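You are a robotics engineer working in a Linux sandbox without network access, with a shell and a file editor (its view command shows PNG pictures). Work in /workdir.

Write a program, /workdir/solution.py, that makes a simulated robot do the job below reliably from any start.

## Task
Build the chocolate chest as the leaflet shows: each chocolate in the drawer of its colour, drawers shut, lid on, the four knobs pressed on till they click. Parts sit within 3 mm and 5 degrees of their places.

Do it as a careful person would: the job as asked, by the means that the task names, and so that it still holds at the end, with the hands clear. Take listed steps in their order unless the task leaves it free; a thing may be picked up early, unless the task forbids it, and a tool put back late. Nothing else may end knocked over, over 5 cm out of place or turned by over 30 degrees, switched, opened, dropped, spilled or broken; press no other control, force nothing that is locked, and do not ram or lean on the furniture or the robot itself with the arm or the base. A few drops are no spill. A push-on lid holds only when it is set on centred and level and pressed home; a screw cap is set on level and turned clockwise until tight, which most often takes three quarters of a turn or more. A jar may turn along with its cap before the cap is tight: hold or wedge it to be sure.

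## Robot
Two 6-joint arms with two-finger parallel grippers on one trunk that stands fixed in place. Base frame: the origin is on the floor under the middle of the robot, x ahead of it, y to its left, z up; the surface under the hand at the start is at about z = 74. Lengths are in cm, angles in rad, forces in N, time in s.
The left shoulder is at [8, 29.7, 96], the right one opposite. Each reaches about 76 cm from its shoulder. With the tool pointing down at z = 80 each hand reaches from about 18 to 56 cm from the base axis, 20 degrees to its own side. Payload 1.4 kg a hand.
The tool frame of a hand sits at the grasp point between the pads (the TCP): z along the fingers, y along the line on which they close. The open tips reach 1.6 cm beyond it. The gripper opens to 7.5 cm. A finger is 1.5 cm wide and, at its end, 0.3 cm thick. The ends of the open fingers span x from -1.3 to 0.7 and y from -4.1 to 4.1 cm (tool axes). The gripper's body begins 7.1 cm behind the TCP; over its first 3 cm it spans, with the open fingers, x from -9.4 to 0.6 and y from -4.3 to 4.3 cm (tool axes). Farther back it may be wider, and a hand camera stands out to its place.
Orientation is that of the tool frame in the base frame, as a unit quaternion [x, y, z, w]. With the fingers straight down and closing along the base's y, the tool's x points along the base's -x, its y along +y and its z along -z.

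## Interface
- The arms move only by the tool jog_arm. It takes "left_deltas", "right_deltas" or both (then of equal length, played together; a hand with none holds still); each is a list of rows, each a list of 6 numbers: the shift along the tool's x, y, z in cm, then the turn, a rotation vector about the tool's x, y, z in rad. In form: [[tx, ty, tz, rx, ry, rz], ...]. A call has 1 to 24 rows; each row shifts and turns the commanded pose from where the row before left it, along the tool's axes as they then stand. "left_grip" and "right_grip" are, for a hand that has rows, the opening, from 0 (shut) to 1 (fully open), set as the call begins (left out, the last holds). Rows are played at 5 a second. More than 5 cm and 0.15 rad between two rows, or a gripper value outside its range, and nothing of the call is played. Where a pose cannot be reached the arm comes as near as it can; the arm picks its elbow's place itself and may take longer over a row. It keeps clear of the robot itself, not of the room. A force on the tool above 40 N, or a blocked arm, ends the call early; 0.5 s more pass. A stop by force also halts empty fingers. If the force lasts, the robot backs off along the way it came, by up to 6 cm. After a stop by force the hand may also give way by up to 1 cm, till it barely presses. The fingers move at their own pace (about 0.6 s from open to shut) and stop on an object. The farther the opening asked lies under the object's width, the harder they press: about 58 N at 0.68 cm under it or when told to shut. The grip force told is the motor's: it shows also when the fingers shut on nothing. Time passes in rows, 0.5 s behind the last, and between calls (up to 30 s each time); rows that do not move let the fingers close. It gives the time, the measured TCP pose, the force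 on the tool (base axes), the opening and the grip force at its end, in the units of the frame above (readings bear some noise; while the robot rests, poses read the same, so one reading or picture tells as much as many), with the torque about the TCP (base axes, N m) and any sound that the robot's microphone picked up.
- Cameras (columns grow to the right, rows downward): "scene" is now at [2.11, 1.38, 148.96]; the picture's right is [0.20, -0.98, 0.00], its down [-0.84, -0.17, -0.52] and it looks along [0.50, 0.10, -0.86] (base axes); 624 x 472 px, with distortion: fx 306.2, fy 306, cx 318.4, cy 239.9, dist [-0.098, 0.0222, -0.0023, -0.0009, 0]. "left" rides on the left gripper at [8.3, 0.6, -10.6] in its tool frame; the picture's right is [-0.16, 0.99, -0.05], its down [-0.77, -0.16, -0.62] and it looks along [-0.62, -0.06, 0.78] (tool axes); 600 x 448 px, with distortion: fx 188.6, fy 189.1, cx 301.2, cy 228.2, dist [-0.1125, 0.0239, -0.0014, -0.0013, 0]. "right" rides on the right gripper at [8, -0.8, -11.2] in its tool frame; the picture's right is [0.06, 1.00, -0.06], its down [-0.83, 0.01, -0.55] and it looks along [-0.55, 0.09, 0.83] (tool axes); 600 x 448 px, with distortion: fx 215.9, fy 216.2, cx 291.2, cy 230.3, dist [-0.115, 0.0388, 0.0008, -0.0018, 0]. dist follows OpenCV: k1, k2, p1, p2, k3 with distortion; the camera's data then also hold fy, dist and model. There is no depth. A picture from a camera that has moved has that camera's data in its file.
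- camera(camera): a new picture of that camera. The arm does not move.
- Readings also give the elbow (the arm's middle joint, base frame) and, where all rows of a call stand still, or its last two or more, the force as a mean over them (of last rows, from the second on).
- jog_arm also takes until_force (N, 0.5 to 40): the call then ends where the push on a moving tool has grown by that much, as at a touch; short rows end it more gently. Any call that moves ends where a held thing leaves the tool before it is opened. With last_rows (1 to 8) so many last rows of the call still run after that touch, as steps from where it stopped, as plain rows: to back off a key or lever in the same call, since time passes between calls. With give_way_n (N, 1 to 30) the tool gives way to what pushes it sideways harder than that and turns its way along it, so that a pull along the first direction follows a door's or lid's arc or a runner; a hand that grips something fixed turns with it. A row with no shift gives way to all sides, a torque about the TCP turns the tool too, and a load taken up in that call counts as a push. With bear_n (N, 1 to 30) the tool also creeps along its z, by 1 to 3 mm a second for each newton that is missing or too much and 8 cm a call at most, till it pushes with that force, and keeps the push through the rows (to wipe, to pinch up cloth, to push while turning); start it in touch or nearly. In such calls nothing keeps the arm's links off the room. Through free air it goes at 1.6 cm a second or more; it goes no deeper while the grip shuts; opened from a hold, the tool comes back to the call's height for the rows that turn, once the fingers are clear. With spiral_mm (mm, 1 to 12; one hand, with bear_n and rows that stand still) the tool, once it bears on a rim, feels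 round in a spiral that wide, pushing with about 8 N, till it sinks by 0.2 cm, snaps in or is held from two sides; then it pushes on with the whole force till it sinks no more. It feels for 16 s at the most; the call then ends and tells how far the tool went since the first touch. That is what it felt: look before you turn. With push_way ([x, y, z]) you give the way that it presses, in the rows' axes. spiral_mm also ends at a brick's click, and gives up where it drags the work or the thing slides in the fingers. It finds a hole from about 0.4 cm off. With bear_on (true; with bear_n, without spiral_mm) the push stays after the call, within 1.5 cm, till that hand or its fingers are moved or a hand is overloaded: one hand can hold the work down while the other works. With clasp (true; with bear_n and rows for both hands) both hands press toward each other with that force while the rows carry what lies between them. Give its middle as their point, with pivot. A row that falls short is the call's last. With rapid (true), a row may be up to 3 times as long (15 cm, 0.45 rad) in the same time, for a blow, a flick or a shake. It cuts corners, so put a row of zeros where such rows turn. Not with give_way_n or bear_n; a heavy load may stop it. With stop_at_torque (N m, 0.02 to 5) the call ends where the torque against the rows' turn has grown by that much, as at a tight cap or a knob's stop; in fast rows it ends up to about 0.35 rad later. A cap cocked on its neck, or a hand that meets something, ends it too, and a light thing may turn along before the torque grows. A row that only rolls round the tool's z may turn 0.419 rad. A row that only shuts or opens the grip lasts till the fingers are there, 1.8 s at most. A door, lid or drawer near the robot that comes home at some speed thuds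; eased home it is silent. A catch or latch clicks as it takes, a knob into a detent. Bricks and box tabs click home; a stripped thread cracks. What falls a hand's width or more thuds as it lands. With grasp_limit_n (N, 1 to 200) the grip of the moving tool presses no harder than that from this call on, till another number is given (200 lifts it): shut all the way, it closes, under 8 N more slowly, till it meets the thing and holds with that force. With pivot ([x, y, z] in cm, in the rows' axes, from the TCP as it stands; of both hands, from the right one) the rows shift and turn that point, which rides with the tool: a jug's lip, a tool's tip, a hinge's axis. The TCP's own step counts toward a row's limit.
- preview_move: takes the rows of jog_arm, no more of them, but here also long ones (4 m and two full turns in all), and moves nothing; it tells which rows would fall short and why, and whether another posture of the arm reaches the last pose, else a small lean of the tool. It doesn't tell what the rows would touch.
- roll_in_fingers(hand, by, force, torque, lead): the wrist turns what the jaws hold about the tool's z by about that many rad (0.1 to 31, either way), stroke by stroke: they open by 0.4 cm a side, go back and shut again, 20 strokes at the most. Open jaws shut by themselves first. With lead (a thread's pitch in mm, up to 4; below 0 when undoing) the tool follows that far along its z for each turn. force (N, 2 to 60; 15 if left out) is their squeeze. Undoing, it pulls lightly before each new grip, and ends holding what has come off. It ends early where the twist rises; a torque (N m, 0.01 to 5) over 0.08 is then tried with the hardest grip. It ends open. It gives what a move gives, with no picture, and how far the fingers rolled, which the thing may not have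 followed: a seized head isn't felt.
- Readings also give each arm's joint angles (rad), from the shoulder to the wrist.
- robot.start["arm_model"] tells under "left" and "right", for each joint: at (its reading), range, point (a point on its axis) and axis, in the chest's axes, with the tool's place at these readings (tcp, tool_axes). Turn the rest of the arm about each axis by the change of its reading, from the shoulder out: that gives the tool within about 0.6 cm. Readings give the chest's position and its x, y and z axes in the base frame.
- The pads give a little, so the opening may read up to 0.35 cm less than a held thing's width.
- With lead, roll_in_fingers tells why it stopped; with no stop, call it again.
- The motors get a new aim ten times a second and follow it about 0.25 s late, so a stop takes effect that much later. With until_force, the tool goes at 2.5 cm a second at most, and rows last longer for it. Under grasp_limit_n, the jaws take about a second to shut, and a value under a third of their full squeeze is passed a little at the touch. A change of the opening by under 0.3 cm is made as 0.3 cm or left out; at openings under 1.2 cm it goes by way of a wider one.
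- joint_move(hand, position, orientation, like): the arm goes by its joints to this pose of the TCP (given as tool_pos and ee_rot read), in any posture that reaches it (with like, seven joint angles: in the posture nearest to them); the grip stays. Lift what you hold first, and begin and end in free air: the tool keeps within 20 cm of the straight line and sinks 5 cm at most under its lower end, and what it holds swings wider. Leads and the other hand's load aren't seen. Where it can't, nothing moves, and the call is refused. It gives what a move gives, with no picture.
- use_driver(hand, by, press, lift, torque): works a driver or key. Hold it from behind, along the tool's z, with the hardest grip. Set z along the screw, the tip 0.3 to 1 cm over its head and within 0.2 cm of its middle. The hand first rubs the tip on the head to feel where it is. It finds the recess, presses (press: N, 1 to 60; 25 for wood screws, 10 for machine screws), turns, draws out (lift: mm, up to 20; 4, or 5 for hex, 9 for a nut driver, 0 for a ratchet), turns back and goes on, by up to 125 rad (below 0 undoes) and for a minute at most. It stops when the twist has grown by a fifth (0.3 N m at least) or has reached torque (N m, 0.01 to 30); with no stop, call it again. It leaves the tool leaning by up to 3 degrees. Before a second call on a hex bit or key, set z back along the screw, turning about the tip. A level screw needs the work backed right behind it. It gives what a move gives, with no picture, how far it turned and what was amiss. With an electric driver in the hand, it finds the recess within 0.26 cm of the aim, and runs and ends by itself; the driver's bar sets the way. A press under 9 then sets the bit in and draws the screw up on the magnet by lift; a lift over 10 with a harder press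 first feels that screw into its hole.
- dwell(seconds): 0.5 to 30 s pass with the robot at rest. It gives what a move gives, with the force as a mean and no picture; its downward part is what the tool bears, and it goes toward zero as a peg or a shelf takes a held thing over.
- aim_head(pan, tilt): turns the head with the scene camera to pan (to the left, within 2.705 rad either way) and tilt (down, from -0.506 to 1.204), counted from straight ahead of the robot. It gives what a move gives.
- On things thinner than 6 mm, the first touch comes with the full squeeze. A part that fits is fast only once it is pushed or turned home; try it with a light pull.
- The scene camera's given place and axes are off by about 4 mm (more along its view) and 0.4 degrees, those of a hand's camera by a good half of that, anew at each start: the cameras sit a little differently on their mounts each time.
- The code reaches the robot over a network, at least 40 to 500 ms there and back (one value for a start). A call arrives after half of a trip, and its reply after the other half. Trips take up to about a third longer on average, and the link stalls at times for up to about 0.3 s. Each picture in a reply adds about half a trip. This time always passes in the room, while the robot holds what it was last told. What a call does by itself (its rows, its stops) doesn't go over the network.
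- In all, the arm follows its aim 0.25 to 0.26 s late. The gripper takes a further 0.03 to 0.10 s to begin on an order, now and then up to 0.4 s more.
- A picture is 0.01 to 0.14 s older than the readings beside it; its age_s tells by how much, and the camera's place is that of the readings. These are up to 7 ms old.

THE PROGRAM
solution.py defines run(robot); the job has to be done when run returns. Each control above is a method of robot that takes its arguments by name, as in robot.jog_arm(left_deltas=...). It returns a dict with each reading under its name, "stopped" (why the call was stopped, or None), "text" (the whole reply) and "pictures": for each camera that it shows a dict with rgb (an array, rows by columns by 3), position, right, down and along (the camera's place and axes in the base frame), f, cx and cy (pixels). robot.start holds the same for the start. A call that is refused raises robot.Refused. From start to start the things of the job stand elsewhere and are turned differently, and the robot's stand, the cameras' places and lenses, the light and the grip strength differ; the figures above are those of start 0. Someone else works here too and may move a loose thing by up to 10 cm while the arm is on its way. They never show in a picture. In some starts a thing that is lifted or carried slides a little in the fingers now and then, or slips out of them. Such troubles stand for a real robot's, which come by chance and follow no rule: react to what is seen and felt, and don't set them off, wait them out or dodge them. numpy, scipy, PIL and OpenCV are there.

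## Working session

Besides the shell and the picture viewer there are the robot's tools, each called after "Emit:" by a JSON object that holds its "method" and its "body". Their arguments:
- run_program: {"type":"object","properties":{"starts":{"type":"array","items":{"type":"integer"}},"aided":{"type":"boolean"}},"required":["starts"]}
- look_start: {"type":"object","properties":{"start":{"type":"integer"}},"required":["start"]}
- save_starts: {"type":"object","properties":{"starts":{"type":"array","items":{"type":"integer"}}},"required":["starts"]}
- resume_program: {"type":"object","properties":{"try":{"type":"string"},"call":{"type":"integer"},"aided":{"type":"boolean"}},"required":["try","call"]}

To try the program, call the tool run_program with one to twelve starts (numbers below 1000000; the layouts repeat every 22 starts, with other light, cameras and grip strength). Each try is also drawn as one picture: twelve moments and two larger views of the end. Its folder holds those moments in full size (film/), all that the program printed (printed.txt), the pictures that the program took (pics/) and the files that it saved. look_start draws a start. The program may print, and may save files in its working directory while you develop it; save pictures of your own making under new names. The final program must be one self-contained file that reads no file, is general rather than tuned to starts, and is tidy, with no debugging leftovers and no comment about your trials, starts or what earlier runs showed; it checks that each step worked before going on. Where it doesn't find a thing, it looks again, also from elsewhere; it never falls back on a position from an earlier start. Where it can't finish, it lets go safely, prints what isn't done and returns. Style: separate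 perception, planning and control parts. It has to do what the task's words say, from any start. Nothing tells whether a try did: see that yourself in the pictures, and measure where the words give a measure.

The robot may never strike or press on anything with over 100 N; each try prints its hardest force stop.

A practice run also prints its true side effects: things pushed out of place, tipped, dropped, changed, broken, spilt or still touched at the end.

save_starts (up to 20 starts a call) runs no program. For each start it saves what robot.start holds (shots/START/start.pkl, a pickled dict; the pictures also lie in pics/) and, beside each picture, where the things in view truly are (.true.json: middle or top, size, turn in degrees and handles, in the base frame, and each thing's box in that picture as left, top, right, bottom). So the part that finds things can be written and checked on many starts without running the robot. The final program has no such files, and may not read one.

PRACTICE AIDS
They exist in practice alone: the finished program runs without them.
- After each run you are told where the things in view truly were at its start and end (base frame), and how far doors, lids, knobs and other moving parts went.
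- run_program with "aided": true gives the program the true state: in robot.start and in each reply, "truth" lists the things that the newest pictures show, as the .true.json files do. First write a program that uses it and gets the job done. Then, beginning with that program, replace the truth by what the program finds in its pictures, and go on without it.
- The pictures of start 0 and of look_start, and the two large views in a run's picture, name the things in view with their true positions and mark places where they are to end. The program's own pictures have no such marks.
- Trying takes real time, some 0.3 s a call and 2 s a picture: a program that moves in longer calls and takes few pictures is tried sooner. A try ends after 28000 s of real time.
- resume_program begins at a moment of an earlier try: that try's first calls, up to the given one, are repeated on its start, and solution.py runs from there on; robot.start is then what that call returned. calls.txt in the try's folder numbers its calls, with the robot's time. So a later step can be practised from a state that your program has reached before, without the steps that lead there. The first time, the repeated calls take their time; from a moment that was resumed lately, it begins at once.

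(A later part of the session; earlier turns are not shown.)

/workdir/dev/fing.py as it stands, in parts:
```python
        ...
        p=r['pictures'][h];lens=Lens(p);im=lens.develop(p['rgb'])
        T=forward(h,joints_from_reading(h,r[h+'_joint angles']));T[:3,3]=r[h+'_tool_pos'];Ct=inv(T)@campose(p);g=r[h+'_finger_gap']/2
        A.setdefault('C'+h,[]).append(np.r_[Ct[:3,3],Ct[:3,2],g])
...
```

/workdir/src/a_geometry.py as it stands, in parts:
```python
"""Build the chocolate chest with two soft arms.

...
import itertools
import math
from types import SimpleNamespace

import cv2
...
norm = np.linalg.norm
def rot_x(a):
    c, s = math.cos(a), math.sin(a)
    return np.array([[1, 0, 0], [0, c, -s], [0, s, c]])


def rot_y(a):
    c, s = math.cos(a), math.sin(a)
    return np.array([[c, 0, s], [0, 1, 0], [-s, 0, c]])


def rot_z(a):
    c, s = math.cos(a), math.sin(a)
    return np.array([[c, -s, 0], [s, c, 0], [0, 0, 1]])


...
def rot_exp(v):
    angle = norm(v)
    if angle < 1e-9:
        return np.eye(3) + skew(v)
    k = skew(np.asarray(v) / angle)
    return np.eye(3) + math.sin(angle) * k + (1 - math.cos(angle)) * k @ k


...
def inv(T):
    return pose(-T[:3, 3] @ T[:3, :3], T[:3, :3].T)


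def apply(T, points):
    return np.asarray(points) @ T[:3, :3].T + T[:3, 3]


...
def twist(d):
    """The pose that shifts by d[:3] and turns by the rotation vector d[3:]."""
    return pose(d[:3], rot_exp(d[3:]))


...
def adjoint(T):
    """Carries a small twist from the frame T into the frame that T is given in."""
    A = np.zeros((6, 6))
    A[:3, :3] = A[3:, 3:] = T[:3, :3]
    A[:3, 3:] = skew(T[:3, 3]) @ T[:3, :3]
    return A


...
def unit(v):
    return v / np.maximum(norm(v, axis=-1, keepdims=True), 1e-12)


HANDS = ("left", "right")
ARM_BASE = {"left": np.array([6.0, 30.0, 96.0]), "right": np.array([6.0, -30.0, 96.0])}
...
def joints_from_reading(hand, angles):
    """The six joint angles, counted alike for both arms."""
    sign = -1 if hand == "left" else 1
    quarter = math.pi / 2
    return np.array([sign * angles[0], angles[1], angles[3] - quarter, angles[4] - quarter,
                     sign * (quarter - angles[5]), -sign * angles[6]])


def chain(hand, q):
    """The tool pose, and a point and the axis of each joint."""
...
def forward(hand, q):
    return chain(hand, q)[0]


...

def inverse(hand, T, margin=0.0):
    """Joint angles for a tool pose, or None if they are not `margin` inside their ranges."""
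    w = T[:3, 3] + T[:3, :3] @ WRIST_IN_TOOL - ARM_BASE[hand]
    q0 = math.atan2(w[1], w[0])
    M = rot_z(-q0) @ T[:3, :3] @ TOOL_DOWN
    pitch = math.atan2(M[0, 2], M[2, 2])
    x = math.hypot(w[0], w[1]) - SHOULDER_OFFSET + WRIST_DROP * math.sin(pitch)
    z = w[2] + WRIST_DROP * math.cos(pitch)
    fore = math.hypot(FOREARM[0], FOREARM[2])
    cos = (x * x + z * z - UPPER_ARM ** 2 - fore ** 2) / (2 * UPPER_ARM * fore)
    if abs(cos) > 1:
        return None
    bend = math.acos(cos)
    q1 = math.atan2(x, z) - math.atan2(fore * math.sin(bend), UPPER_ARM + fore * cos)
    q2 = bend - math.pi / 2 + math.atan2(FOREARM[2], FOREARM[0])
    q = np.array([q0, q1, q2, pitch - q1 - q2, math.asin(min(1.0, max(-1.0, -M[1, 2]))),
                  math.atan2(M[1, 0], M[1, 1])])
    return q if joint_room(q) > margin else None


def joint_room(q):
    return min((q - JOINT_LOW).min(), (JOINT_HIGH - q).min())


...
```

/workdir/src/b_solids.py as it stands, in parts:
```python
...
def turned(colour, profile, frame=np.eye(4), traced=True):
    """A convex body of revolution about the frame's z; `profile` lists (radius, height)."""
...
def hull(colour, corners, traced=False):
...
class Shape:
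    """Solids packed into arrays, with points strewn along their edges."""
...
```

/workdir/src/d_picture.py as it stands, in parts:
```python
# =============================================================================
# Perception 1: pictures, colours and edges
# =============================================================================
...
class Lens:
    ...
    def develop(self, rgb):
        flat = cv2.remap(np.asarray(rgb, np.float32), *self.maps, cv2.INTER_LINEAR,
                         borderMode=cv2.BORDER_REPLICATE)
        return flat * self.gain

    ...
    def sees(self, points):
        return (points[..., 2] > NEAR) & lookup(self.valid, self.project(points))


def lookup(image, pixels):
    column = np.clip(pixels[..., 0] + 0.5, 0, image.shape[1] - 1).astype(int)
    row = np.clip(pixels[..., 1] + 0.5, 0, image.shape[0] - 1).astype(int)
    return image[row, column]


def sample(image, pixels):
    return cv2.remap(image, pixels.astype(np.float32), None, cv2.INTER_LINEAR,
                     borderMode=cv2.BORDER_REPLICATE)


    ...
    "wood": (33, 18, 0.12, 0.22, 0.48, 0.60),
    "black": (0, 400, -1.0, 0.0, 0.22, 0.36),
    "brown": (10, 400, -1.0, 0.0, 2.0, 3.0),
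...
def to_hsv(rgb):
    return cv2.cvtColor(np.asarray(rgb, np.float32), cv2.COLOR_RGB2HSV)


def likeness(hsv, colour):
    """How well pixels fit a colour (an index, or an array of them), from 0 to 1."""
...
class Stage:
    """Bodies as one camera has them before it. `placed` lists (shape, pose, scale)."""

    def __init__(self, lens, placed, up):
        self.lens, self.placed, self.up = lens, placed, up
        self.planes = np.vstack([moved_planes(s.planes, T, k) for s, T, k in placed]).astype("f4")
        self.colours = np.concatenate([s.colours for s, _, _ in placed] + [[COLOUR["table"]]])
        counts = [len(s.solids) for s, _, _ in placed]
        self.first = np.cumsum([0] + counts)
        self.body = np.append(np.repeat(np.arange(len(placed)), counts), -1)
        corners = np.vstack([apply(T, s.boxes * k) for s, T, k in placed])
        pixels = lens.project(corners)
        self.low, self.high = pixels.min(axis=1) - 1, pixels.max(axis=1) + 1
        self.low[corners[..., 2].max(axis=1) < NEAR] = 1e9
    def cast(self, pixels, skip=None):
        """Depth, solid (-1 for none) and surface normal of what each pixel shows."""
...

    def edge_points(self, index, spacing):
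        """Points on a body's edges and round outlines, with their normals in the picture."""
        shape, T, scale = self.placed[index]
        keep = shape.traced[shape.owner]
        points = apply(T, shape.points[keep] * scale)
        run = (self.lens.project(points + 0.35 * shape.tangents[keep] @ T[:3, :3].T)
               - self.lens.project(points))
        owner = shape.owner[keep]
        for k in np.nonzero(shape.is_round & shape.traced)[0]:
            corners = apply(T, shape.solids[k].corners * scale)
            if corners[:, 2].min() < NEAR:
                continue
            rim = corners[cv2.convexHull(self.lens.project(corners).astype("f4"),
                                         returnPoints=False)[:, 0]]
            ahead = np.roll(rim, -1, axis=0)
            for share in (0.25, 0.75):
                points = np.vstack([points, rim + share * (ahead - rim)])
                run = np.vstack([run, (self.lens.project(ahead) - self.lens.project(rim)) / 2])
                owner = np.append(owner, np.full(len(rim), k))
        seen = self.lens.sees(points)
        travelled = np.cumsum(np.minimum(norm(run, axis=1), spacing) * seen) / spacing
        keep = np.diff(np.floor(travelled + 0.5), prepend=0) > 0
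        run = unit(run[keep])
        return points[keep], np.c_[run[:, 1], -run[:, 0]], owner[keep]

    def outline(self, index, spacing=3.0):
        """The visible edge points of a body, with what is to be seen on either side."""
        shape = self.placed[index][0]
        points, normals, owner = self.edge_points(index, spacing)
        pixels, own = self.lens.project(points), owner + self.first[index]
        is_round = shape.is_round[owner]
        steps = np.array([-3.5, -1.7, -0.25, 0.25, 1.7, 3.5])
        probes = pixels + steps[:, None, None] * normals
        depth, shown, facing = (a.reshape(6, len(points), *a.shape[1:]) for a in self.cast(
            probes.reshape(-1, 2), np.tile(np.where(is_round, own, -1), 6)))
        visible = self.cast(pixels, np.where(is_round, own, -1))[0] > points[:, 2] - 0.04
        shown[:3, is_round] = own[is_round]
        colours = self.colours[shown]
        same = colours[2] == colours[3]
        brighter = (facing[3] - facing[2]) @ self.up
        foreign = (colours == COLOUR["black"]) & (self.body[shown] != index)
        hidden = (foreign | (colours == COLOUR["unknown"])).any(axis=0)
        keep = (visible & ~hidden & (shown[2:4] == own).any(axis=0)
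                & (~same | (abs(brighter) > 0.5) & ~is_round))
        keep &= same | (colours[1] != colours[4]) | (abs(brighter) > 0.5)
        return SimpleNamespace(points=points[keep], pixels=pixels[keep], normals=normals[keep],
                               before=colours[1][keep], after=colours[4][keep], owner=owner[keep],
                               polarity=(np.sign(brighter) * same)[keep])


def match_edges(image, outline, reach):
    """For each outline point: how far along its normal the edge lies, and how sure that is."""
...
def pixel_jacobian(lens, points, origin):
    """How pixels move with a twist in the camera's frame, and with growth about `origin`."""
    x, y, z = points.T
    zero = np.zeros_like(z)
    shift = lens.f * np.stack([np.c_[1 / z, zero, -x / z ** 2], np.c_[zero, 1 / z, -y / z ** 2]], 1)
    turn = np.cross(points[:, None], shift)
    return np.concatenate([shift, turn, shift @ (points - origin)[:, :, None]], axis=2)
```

View /workdir/tmp/m.png

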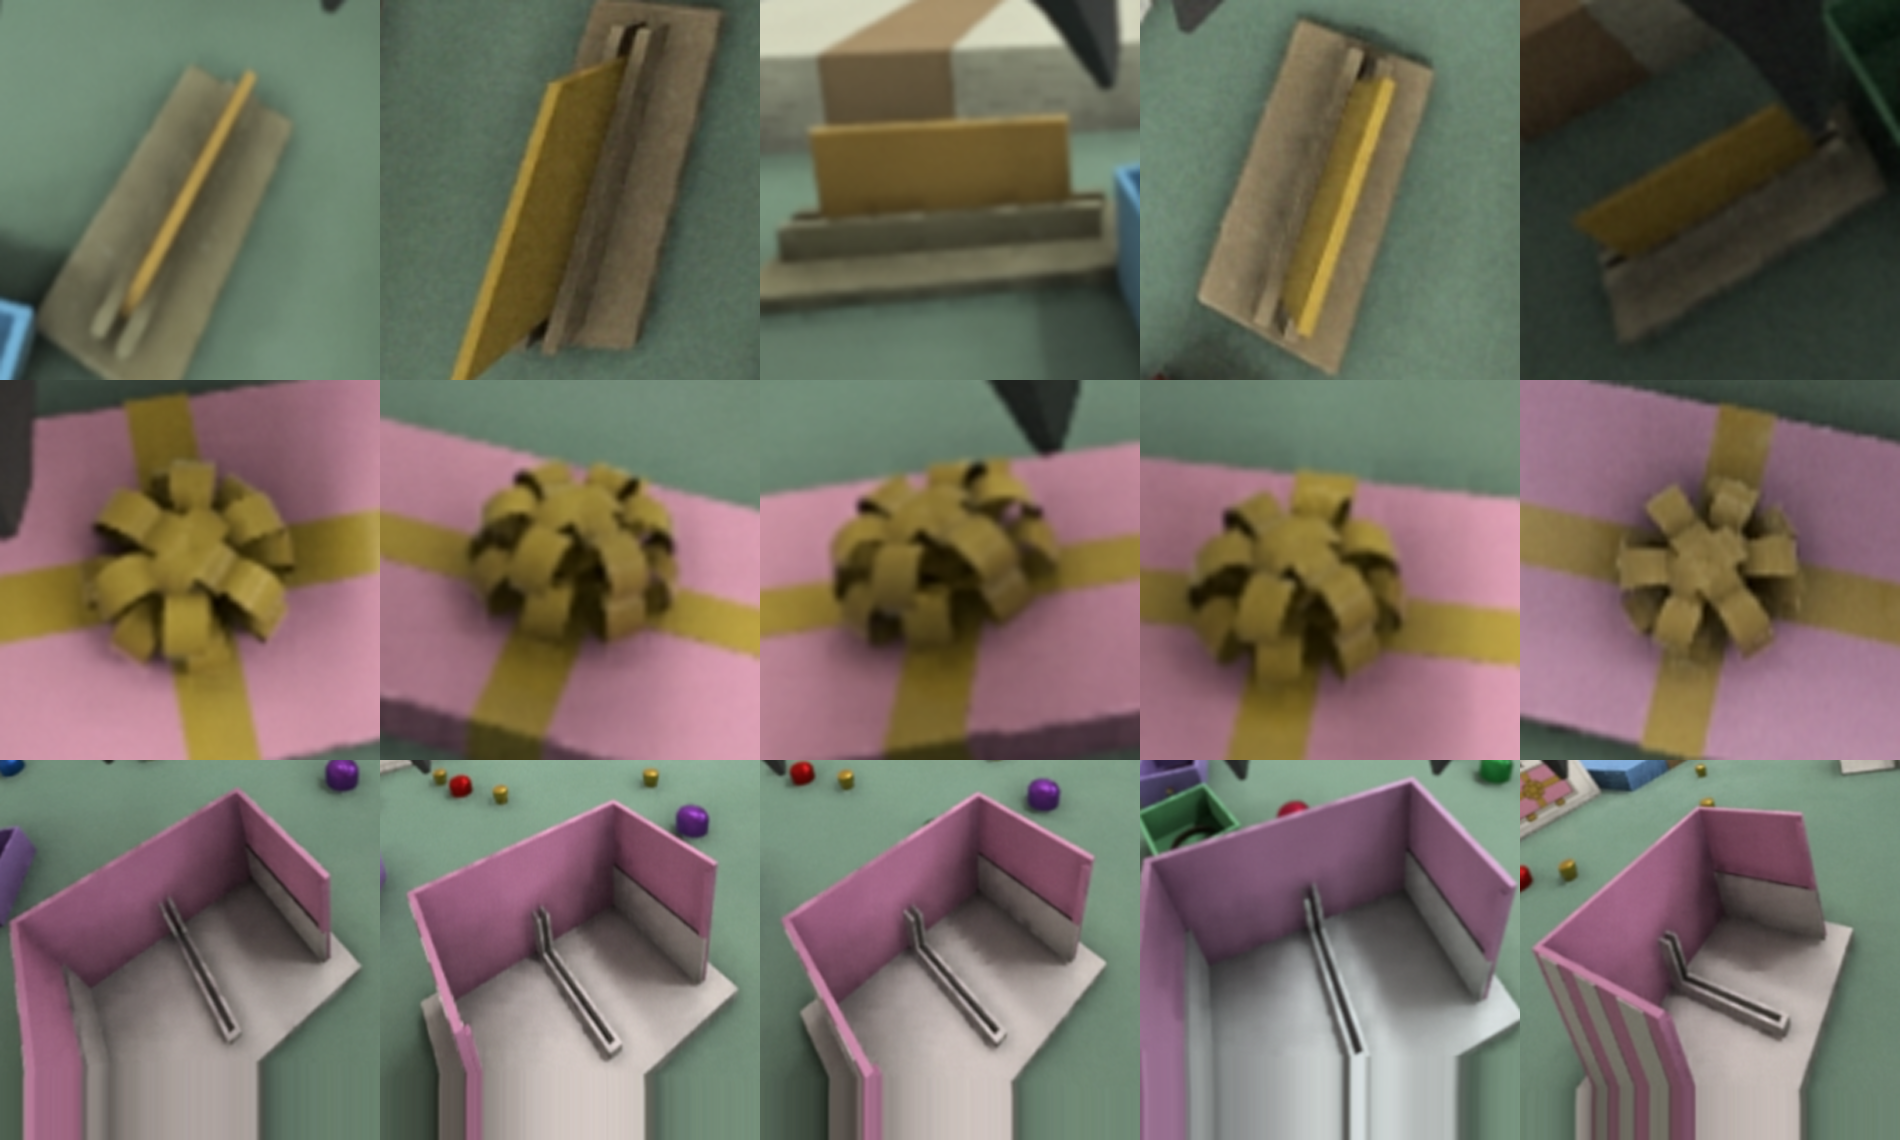

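```bash
cd /workdir && cat > src/c_models.py <<'E'


# The parts at scale 1. Each has its origin in the middle of its foot and its front toward -y.

def carcass_solids():
    side, wall, front, back, floor, rail, ledge, top = 6.15, 6.47, -3.38, 3.5, 0.79, 1.45, 4.24, 9.04
    solids = [box("white", (-7.49, 7.49), (-4.62, 4.62), (0, floor)),
              box("pink", (-wall, wall), (back, 3.82), (floor, top)),
              box("white", (-0.39, 0.39), (front, -3.14), (floor, rail))]
    for s in (-1, 1):
        solids += [box("pink", (s * side, s * wall), (front, back), (floor, top)),
                   box("white", (s * 5.9, s * side), (front, back), (floor, ledge), traced=False),
                   box("pink", (s * 5.93, s * side), (front, -3.13), (ledge, 8.6), traced=False),
                   box("white", (s * 0.18, s * 0.39), (-3.14, back), (floor, rail)),
                   box("white", (s * 0.18, s * 0.39), (2.7, back), (rail, ledge))]
        solids += [box("white", (s * wall, s * (wall + 0.015)), (y, y + 1.25), (floor, top - 0.01))
                   for y in -2.79 + 2.367 * np.arange(3)]
    return solids + [box("white", (x, x + 1.25), (3.82, 3.835), (floor, top - 0.01))
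                     for x in -5.56 + 2.467 * np.arange(5)]


def drawer_solids(colour):
    return [box(colour, (-2.666, 2.666), (-3.385, -3.065), (0, 3.29)),
            box(colour, (-2.666, 2.666), (3.185, 3.385), (0, 3.29)),
            box(colour, (-2.666, -2.46), (-3.065, 3.185), (0, 3.29)),
            box(colour, (2.46, 2.666), (-3.065, 3.185), (0, 3.29)),
            box(colour, (-2.46, 2.46), (-3.065, 3.185), (0, 0.3), traced=False),
            turned("gold", [(0.2, 0), (0.2, 0.25), (0.2, 0.5)], PEG),
            turned("brown", [(1.73, 0.3), (1.73, 1.01)], pose((0, 0.06, 0)), traced=False)]


def shelf_solids():
    return [box("white", (-6.08, 6.08), (-3.21, 3.21), (0, 0.26)),
            box("white", (-0.36, 0.36), (-3.21, 3.21), (0.26, 3.8)),
            box("white", (-6.08, -5.87), (-3.21, 3.21), (0.26, 3.8)),
            box("white", (5.87, 6.08), (-3.21, 3.21), (0.26, 3.8))]


def lid_solids():
    return [box("pink", (-6.86, 6.86), (-4.0, 4.0), (0, 1.1)),
            box("gold", (-6.87, 6.87), (-0.7, 0.7), (0, 1.11)),
            box("gold", (-0.7, 0.7), (-4.01, 4.01), (0, 1.11)),
            turned("gold", [(2.2, 1.1), (2.2, 2.2), (1.5, 3.1)], traced=False)]


def stand_solids():
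    return [box("wood", (-2.0, 2.0), (-4.5, 4.5), (0, STAND_FLOOR), traced=False),
            box("wood", (-0.5, -0.2), (-3.8, 3.8), (STAND_FLOOR, 1.8), traced=False),
            box("wood", (0.2, 0.5), (-3.8, 3.8), (STAND_FLOOR, 1.8), traced=False)]


@lru_cache(maxsize=None)
def shape_of(kind, flavour=None):
    if kind == "drawer":
        return Shape(drawer_solids(flavour))
    if kind == "chocolate":
        return Shape([turned(flavour, [(1.33, 0), (1.36, 0.75), (1.36, 1.5), (1.19, 1.89),
                                       (0.76, 2.17), (0.1, 2.27)])])
    if kind == "knob":
        return Shape([turned("gold", [(0.73, 0), (0.733, 0.43), (0.73, 0.86)]),
                      turned("gold", [(0.85, 0.86), (0.853, 1.27), (0.85, 1.68), (0.47, 1.79),
                                      (0.05, 1.84)])])
    if kind == "divider":
        return Shape([box("gold", (-0.14, 0.14), (-3.22, 3.22), (0, 3.44))])
    return Shape({"carcass": carcass_solids, "shelf": shelf_solids, "lid": lid_solids,
                  "stand": stand_solids}[kind]())


MAIN_COLOUR = {"carcass": "pink", "lid": "pink", "shelf": "white", "divider": "gold", "knob": "gold"}
STAND_FLOOR = 0.65
MAT = 0.09
PEG = pose((0, -3.385, 1.69), rot_x(math.pi / 2))
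CUP = pose((0, 0.06, 0.3))
SEATS = {"divider": pose((0, 0.18, 0.79)), "shelf": pose((0, 0.18, 4.24)),
         "lid": pose((0, 0.22, 8.2))}
BAYS = [pose((x, 0.08, z)) for z in (0.79, 4.5) for x in (-3.13, 3.13)]

# The robot. A finger is given by cuts across it: z, its span in x, and its thickness at both edges.

PAD_MIDDLE = -0.05
FINGER_TIP = 1.6
FINGER_CUTS = ((FINGER_TIP, -0.62, 0.5, 0.2, 0.26), (-1.2, -2.6, 0.55, 0.45, 0.82),
               (-4.8, -5.6, 0.6, 1.6, 2.33), (-7.1, -9.2, 0.6, 2.4, 2.5))


def finger_solids(gap, side):
    rings = [[(x, PAD_MIDDLE + side * (gap / 2 + y), z)
              for x, thick in ((x0, t0), (x1, t1)) for y in (0, thick)]
             for z, x0, x1, t0, t1 in FINGER_CUTS]
    return [hull("black", lower + upper, traced=i == 0)
            for i, (lower, upper) in enumerate(zip(rings, rings[1:]))]


@lru_cache(maxsize=None)
def gripper_shape(gap):
    return Shape(finger_solids(gap, -1) + finger_solids(gap, 1) + [
        box("black", (-9.4, 0.8), (-4.6, 4.6), (-10.1, -6.6), traced=False),
        box("black", (-8.2, -0.6), (-3.8, 3.8), (-20, -10.1), traced=False)])


@lru_cache(maxsize=None)
def link_shape(length, radius):
    return Shape([turned("unknown", [(radius, -radius), (radius, length + radius)], traced=False)])


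CAMERA_SHAPE = Shape([box("black", (-1.7, 1.7), (-1.7, 1.7), (-3.3, -0.1), traced=False)], 1.0)


def link_poses(hand, q):
    """The arm's links as cylinders, each with its pose."""
    points = chain(hand, q)[1]
    for a, b, radius in ((1, 2, 5.0), (2, 3, 5.5), (3, 4, 6.0)):
        span = points[b] - points[a]
        axes = rot_z(math.atan2(span[1], span[0])) @ rot_y(math.acos(unit(span)[2]))
        yield link_shape(round(norm(span)), radius), pose(points[a], axes)
E
python3 - <<'E'
import re
p='/workdir/src/a_geometry.py';s=open(p).read()
s=s.replace("import math\nfrom types","import math\nfrom functools import lru_cache\nfrom types")
s=s.replace('''def inverse(hand, T, margin=0.0):''','''def gravity_torques(hand, q):
    """The load of the arm's own weight on each joint, in N m."""
    T, p, axes = chain(hand, q)
    centres = np.vstack([(p[:4] + p[1:5]) / 2, p[4], apply(T, (-3.5, 0, -10))])
    weights = np.outer([0, 12.8, 9.8, 4.4, 3.9, 7.8], -Z)
    return np.array([np.cross(centres[j:] - p[j], weights[j:]).sum(axis=0) @ axes[j]
                     for j in range(6)]) / 100


def inverse(hand, T, margin=0.0):''')
open(p,'w').write(s)
p='/workdir/src/d_picture.py';s=open(p).read()
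s=s.replace('''    """Bodies as one camera has them before it. `placed` lists (shape, pose, scale)."""

    def __init__(self, lens, placed, up):
        self.lens, self.placed, self.up = lens, placed, up
''','''    """Bodies in a camera's frame. `placed` lists (shape, pose, scale); `mat` is the table top."""

    def __init__(self, lens, placed, mat):
        self.lens, self.placed = lens, placed
        self.up, self.level = mat[:3, 2], mat[:3, 2] @ mat[:3, 3]
''')
s=s.replace('''        points = apply(T, shape.points[keep] * scale)
''','''        points = self.above_mat(apply(T, shape.points[keep] * scale))
''')
s=s.replace('''            corners = apply(T, shape.solids[k].corners * scale)
''','''            corners = self.above_mat(apply(T, shape.solids[k].corners * scale))
''')
s=s.replace('''    def edge_points(self, index, spacing):''','''    def above_mat(self, points):
        return points + np.outer(np.maximum(self.level - points @ self.up, 0), self.up)

    def edge_points(self, index, spacing):''')
s=s.replace('''        brighter = (facing[3] - facing[2]) @ self.up
''','''        brighter = (facing[3] - facing[2]) @ self.up * (colours[2] != COLOUR["black"])
''')
s=s.replace('''"black": (0, 400, -1.0, 0.0, 0.22, 0.36)''','''"black": (0, 400, -1.0, 0.0, 0.32, 0.5)''')
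open(p,'w').write(s)
E
cat > src/e_belief.py <<'E'


# =============================================================================
# Perception 2: one Kalman filter over the parts' poses and the robot's own errors
# =============================================================================

ON_TABLE = np.array([1, 1, 0, 0, 0, 0.2])
ANY_WAY = np.array([1, 1, 1, 0.2, 0.2, 0.2])
JOINT_PLAY = 0.0034
JOINT_DRIFT = np.array([1.5, 1.2, 1.2, 2.0, 2.0, 2.5]) / 1000


class Part:
    """A thing on the table (parent None), in a hand (parent is its name) or on another part."""

    def __init__(self, kind, flavour=None):
        self.kind, self.flavour = kind, flavour
        self.name = f"{flavour} {kind}" if flavour else kind
        self.shape = shape_of(kind, flavour)
        self.is_round = kind in ("chocolate", "knob")
        self.parent, self.local = None, np.eye(4)
        self.located = False

    def root(self):
        return self.parent.root() if isinstance(self.parent, Part) else self


def nudged(T, d):
    """T shifted and turned about its own origin, along the axes that it is given in."""
    return pose(T[:3, 3] + d[:3], rot_exp(d[3:]) @ T[:3, :3])


class Belief:
    def __init__(self, start):
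        self.mean, self.cov, self.slots = np.zeros(0), np.zeros((0, 0)), {}
        self.parts, self.arms, self.mounts = [], {}, {}
        self.declare("scale", [0.05], [0.98])
        self.declare("table", [0.8], [74.0])
        self.declare("scene", [0.35, 0.35, 0.5, 0.006, 0.006, 0.006])
        for hand in HANDS:
            self.declare((hand, "offset"), [0.015] * 3 + [0.05] * 3)
            self.declare((hand, "play"), [0.001] * 6, [-JOINT_PLAY] + [-0.0007] * 5)
            self.declare((hand, "sag"), [0.0015] * 3 + [0.003] * 3)
            self.declare((hand, "drift"), JOINT_DRIFT)
            self.declare((hand, "base"), [1.2] * 3 + [0.006, 0.012, 0], [0, 0, 0, 0, -0.01, 0])
            self.declare((hand, "mount"), [0.18] * 3 + [0.004] * 3)
        self.read(start)
        for hand in HANDS:
            told = forward(hand, self.arms[hand].q)
            self.mounts[hand] = inv(told) @ camera_pose(start["pictures"][hand])
            T, J = self.frame(hand)
            self.update((adjoint(pose(-T[:3, 3])) @ J)[:3], np.eye(3) / 0.7 ** 2,
                        (told[:3, 3] - T[:3, 3]) / 0.7 ** 2)

    def declare(self, name, sigma, mean=None):
        size, extra = len(self.mean), len(sigma)
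        self.slots[name] = slice(size, size + extra)
        self.mean = np.append(self.mean, np.zeros(extra) if mean is None else mean)
        self.cov = np.pad(self.cov, (0, extra))
        self.loosen(name, sigma)

    def __getitem__(self, name):
        return self.mean[self.slots[name]]

    @property
    def scale(self):
        return self["scale"][0]

    @property
    def table(self):
        return self["table"][0]

    def scaled(self, T):
        return pose(T[:3, 3] * self.scale, T[:3, :3])

    def loosen(self, name, sigma, keep=1.0):
        slot = self.slots[name]
        self.cov[slot] *= keep
        self.cov[:, slot] *= keep
        self.cov[slot, slot] += np.diag(np.square(sigma))

    def update(self, J, information, pull):
        """Take in a measurement of J @ change, given as information matrix and vector."""
        cross = self.cov @ J.T
        gain = cross @ np.linalg.inv(np.eye(len(J)) + information @ J @ cross)
        self.mean += gain @ pull
        self.cov -= gain @ information @ cross.T
        self.cov = (self.cov + self.cov.T) / 2
        for part in self.parts:
            part.local = nudged(part.local, self[part])
            self[part][:] = 0

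    # The robot

    def read(self, reply):
        for hand in HANDS:
            q = joints_from_reading(hand, reply[hand + "_joint angles"])
            finer = inverse(hand, pose(reply[hand + "_tool_pos"], forward(hand, q)[:3, :3]), -0.1)
            if finer is not None and abs(finer - q).max() < 0.02:
                q = finer
            last = self.arms.get(hand, SimpleNamespace(q=q, play=np.zeros(6)))
            self.arms[hand] = SimpleNamespace(
                q=q, gap=reply[hand + "_finger_gap"],
                play=np.clip(last.play + (q - last.q) / JOINT_PLAY, -1, 1))
            travel = abs(q - last.q).max()
            keep = math.exp(-travel / 0.2 - 0.08 * (travel > 0.002))
            self[hand, "drift"][:] *= keep
            self.loosen((hand, "drift"), JOINT_DRIFT * math.sqrt(1 - keep ** 2), keep)

    @staticmethod
    def joint_terms(hand, q, play):
        load = gravity_torques(hand, q)
        sag = np.concatenate([load[:3] - [0, 7, 6], np.tanh(load[3:] / 0.1)])
        return {"offset": 1, "drift": 1, "play": play, "sag": sag}

    def joint_error(self, hand, q, play=0):
        return sum(self[hand, name] * k for name, k in self.joint_terms(hand, q, play).items())

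    def base_error(self, hand):
        return nudged(pose(ARM_BASE[hand]), self[hand, "base"]) @ pose(-ARM_BASE[hand])

    def tool_at(self, hand, q):
        """Where the tool truly is when the motors stand at q, leaving out the small errors."""
        return self.base_error(hand) @ forward(hand, q + self[hand, "offset"])

    def motors_for(self, hand, T, margin=0.0):
        """The reverse of tool_at; None if the pose is out of reach."""
        q = inverse(hand, inv(self.base_error(hand)) @ T, -0.2)
        if q is None:
            return None
        q = q - self[hand, "offset"]
        return q if joint_room(q) > margin else None

    def columns(self, name, block):
        J = np.zeros((len(block), len(self.mean)))
        J[:, self.slots[name]] = block
        return J

    def frame(self, thing):
        """The pose of the table, a hand or a part, and how it moves with the state."""
        if thing is None:
            return pose(Z * self.table), self.columns("table", np.eye(6)[:, 2:3])
        if isinstance(thing, Part):
            carrier, J = self.frame(thing.parent)
            T = carrier @ thing.local
            return T, J + self.columns(thing, adjoint(pose(T[:3, 3], carrier[:3, :3])))
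        arm = self.arms[thing]
        terms = self.joint_terms(thing, arm.q, arm.play)
        T, points, axes = chain(thing, arm.q + sum(self[thing, n] * k for n, k in terms.items()))
        screws = np.vstack([np.cross(points, axes).T, axes.T])
        J = sum(self.columns((thing, name), screws * k) for name, k in terms.items())
        return (self.base_error(thing) @ T,
                J + self.columns((thing, "base"), adjoint(pose(ARM_BASE[thing]))))

    def pose(self, thing):
        return self.frame(thing)[0]

    def camera(self, name, told=None):
        if name == "scene":
            T = told @ twist(self["scene"])
            return T, self.columns("scene", adjoint(T))
        tool, J = self.frame(name)
        T = tool @ self.mounts[name] @ twist(self[name, "mount"])
        return T, J + self.columns((name, "mount"), adjoint(T))

    def robot_bodies(self, hand, q=None, gap=None):
        """Gripper, camera and links as (shape, pose, scale), as they are or at motor angles q."""
        arm = self.arms[hand]
        tool = self.pose(hand) if q is None else self.tool_at(hand, q)
        links = link_poses(hand, (arm.q if q is None else q) + self[hand, "offset"])
        return [(gripper_shape(round(max(arm.gap if gap is None else gap, 0) * 50) / 50), tool, 1),
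                (CAMERA_SHAPE, tool @ self.mounts[hand], 1)] + [
                    (shape, self.base_error(hand) @ T, 1) for shape, T in links]

    # The parts

    def add_part(self, kind, flavour=None):
        part = Part(kind, flavour)
        self.parts.append(part)
        self.declare(part, np.zeros(6))
        return part

    def located(self):
        return [part for part in self.parts if part.located and part.root().located]

    def family(self, part):
        """The part and all that it carries."""
        return [part] + [kin for child in self.parts if child.parent is part and child.located
                         for kin in self.family(child)]

    def put(self, part, parent, local, sigma):
        part.parent, part.local, part.located = parent, local, True
        self.loosen(part, sigma, keep=0)

    def attach(self, part, parent):
        """Let the part ride on another parent from now on, without moving it."""
        (T, J), (carrier, carrier_J) = self.frame(part), self.frame(parent)
        change = np.eye(len(self.mean))
        change[self.slots[part]] = adjoint(inv(pose(T[:3, 3], carrier[:3, :3]))) @ (J - carrier_J)
        self.cov = change @ self.cov @ change.T
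        part.parent, part.local = parent, inv(carrier) @ T
E
cat > src/f_tracker.py <<'E'


# =============================================================================
# Perception 3: fitting the models to a picture
# =============================================================================

TELLING = np.array([0.3, 0.5, 1, 1, 1, 1, 1, 1, 0, 0.6, 0, 0], np.float32)


def camera_pose(shot):
    u, _, v = np.linalg.svd(np.c_[shot["right"], shot["down"], shot["along"]])
    return pose(shot["position"], u @ v)


class View:
    """One picture, taken while the robot stood as the belief has it."""

    def __init__(self, belief, name, lens, shot):
        self.belief, self.name, self.lens = belief, name, lens
        self.told, self.image = camera_pose(shot), lens.develop(shot["rgb"])
        self.hsv = to_hsv(cv2.GaussianBlur(self.image, (0, 0), 0.7))
        self.cache, self.fits = {}, {}

    def camera(self):
        return self.belief.camera(self.name, self.told)

    def colour_map(self, colour, level=0):
        """Likeness to a colour, halved in size `level` times."""
        if (colour, level) not in self.cache:
            self.cache[colour, level] = (cv2.pyrDown(self.colour_map(colour, level - 1)) if level
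                                         else likeness(self.hsv, colour))
        return self.cache[colour, level]

    def bodies(self):
        """All that may show, as {thing: (shape, pose in the camera's frame, scale)}."""
        belief, back = self.belief, inv(self.camera()[0])
        placed = {part: (part.shape, back @ belief.pose(part), belief.scale)
                  for part in belief.located()}
        for hand in HANDS:
            for i, (shape, T, _) in enumerate(belief.robot_bodies(hand)):
                if i == 0 or hand != self.name:
                    placed[(hand, i) if i else hand] = (shape, back @ T, 1)
        return placed

    def stage(self, placed):
        return Stage(self.lens, placed, inv(self.camera()[0]) @ pose(Z * (self.belief.table + MAT)))

    def confirms(self, part):
        return part in self.fits and self.fits[part].good

    def denies(self, part):
        return part in self.fits and not self.fits[part].good and self.fits[part].shown > 0.35


def may_hide(body, other_body):
    (a, near), (b, far) = ((apply(T, s.middle * k), s.radius * k) for s, T, k in (body, other_body))
    cones = sum(math.asin(r / norm(c)) if r < norm(c) else math.pi for c, r in ((a, near), (b, far)))
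    return math.acos(np.clip(unit(a) @ unit(b), -1, 1)) < cones + 0.1


class Fit:
    """Fits one body to a view. `spread` is the covariance of its twist and growth."""

    def __init__(self, view, body, others, spread):
        self.view, self.body, self.spread = view, body, spread
        self.others = [b for b in others if may_hide(body, b)]
        self.mat = inv(view.camera()[0]) @ pose(Z * (view.belief.table + MAT))
        self.change = np.zeros(7)
        self.good, self.support, self.fill, self.shown = False, 0.0, 0.0, 0.0
        if not self.trace():
            return
        doubt = self.doubt()
        if doubt > 2.0:
            self.lock_on(doubt)
            if not self.trace():
                return
        if doubt > 1.0:
            self.snap(5)
            self.snap(4)
            if not self.trace():
                return
        self.snap(3)
        self.snap(2)
        self.judge()

    def placed(self):
        shape, T, scale = self.body
        return shape, twist(self.change[:6]) @ T, scale * (1 + self.change[6])

    def trace(self):
        shape, T, _ = self.placed()
        lens = self.view.lens
        self.zoom = lens.f / max(norm(apply(T, shape.middle)), 8.0)
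        self.stage = Stage(lens, [self.placed()] + self.others, self.mat)
        self.outline = self.stage.outline(0, np.clip(self.zoom * shape.radius / 20, 1.2, 5.0))
        self.traced_at = self.change.copy()
        self.motion = pixel_jacobian(lens, self.outline.points, T[:3, 3])
        self.across = np.einsum("ni,nik->nk", self.outline.normals, self.motion)
        return len(self.across) >= 8

    def doubt(self):
        return math.sqrt(np.mean(np.sum(self.across @ self.spread * self.across, axis=1)))

    def lock_on(self, doubt):
        """A random search, from blurred to sharp, for the pose that puts the colours right."""
        pick = slice(None, None, len(self.across) // 90 + 1)
        o, rng = self.outline, np.random.default_rng(0)
        top = int(np.clip(math.log2(min(doubt, self.zoom * self.body[0].radius / 2)), 1, 4))
        spread, prior = self.spread * 2, np.linalg.pinv(self.spread, hermitian=True)
        for level in np.round(np.linspace(top, 0, 6)).astype(int):
            values, vectors = np.linalg.eigh(spread)
            trials = self.change + rng.normal(size=(300, 7)) * np.sqrt(abs(values)) @ vectors.T
            pixels = (o.pixels[pick] + np.einsum("nik,mk->mni", self.motion[pick], trials))
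            pixels, score = pixels / 2 ** level, 0
            for colour in np.unique([o.before[pick], o.after[pick]]):
                sign = (o.after[pick] == colour) * 1.0 - (o.before[pick] == colour)
                if TELLING[colour] and sign.any():
                    step, at = (o.normals[pick] * sign[:, None])[sign != 0] * 1.2, pixels[:, sign != 0]
                    chart = self.view.colour_map(colour, level)
                    score = score + TELLING[colour] * (sample(chart, at + step)
                                                       - 0.8 * sample(chart, at - step)).sum(axis=1)
            score = score / pixels.shape[1] - 0.002 * np.sum(trials @ prior * trials, axis=1)
            best = trials[np.argsort(-score)[:24]]
            self.change, spread = best[:10].mean(axis=0), np.cov(best.T) + 0.08 * spread

    def snap(self, reach):
        """Pull the outline onto the nearest fitting edges."""
        moved = SimpleNamespace(**vars(self.outline))
        moved.pixels = moved.pixels + self.motion @ (self.change - self.traced_at)
        offsets, quality = match_edges(self.view.image, moved, reach)
        J, aim = self.across, offsets + self.across @ self.change
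        weight = min(1.0, 1.5 / math.sqrt(len(J))) / (0.4 ** 2 + (0.02 * self.zoom) ** 2)
        for width in (reach * 0.7, reach * 0.5, reach * 0.4, reach * 0.4):
            w = weight * quality / (1 + ((aim - J @ self.change) / width) ** 2) ** 2
            self.information, self.pull = J.T * w @ J, J.T * w @ aim
            self.change = self.spread @ np.linalg.solve(
                np.eye(7) + self.information @ self.spread, self.pull)
        self.matched = (quality > 0.25) & (abs(aim - J @ self.change) < 0.8 + 0.02 * self.zoom)

    def judge(self):
        """Share of the edges found, share of the surface in the right colour, share unhidden."""
        stage, count = self.stage, len(self.body[0].solids)
        low = np.maximum(stage.low[:count].min(axis=0), -200)
        high = np.minimum(stage.high[:count].max(axis=0), np.add(stage.lens.size, 200))
        pixels = low + (high - low) * (np.mgrid[:18, :18].reshape(2, -1).T + 0.5) / 18
        shown = stage.cast(pixels)[1]
        own = (stage.body[shown] == 0) & lookup(stage.lens.valid, pixels)
        alone = Stage(stage.lens, stage.placed[:1], self.mat).cast(pixels)[1] >= 0
        colours = stage.colours[shown[own]]
        fit = likeness(lookup(self.view.hsv, pixels[own]), colours)
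        self.fill = (fit * TELLING[colours]).sum() / max(TELLING[colours].sum(), 1e-6)
        self.shown = own.sum() / max(alone.sum(), 1)
        sure = np.where(self.outline.polarity == 0, 1.0, 0.3)
        self.support = (self.matched * sure).sum() / sure.sum()
        self.good = self.support > 0.45 and self.fill > 0.5 and self.support + self.fill > 1.2

    def surprise(self, spread):
        """How badly the fit goes with a tighter spread (a chi-square)."""
        free = self.change
        bound = spread @ np.linalg.solve(np.eye(7) + self.information @ spread, self.pull)
        return (bound @ (self.pull - self.information @ bound)
                + (free - bound) @ (2 * self.pull - self.information @ (free + bound)))


def relative(view, thing):
    """How a thing's twist in the camera's frame, and its growth, depend on the state."""
    belief, (camera, camera_J) = view.belief, view.camera()
    growth = belief.columns("scale", [[isinstance(thing, Part) / belief.scale]])
    return np.vstack([adjoint(inv(camera)) @ (belief.frame(thing)[1] - camera_J), growth])


def freedom(part):
    return ON_TABLE if part.parent is None else ANY_WAY


def track_part(view, part, slack):
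    """Fit a part that may have shifted by about `slack`, and update the belief."""
    belief, J, placed = view.belief, relative(view, part), view.bodies()
    kin_seen = any(view.confirms(kin) for kin in belief.family(part.root()))
    movers = {part} if kin_seen else {part, part.root()}
    spread = J @ belief.cov @ J.T
    loose = np.hstack([J[:, belief.slots[m]] * freedom(m) * slack for m in movers])
    fit = Fit(view, placed.pop(part), list(placed.values()), spread * 1.5 + loose @ loose.T)
    if fit.good:
        if fit.surprise(spread) > 16:
            for mover in movers:
                belief.loosen(mover, freedom(mover) * max(slack, 0.2))
        belief.update(J, fit.information, fit.pull)
    view.fits[part] = fit
    return fit.good


def track_fingers(view):
    """The hand's own fingers tell how its camera sits on the bracket."""
    belief, J, placed = view.belief, relative(view, view.name), view.bodies()
    fit = Fit(view, placed.pop(view.name), list(placed.values()), J @ belief.cov @ J.T)
    if fit.good:
        belief.update(J, fit.information * 0.3, fit.pull * 0.3)
    view.fits[view.name] = fit


def track(view, focus=(), most=7):
    """Update the belief by the parts in focus and the other parts that show best."""
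    belief, placed = view.belief, view.bodies()
    sizes = {}
    for part in belief.located():
        shape, T, scale = placed[part]
        points = apply(T, shape.skin[::len(shape.skin) // 40 + 1] * scale)
        share = view.lens.sees(points).mean()
        if shape.traced.any() and share > (0.1 if part in focus else 0.5):
            sizes[part] = share * shape.radius / norm(points.mean(axis=0))
    for rank, part in enumerate(sorted(sizes, key=sizes.get, reverse=True)):
        if part in focus:
            track_part(view, part, 0.08) or track_part(view, part, 0.7)
        elif rank < most:
            track_part(view, part, 0.04)
E
```

```text
(no output)
```

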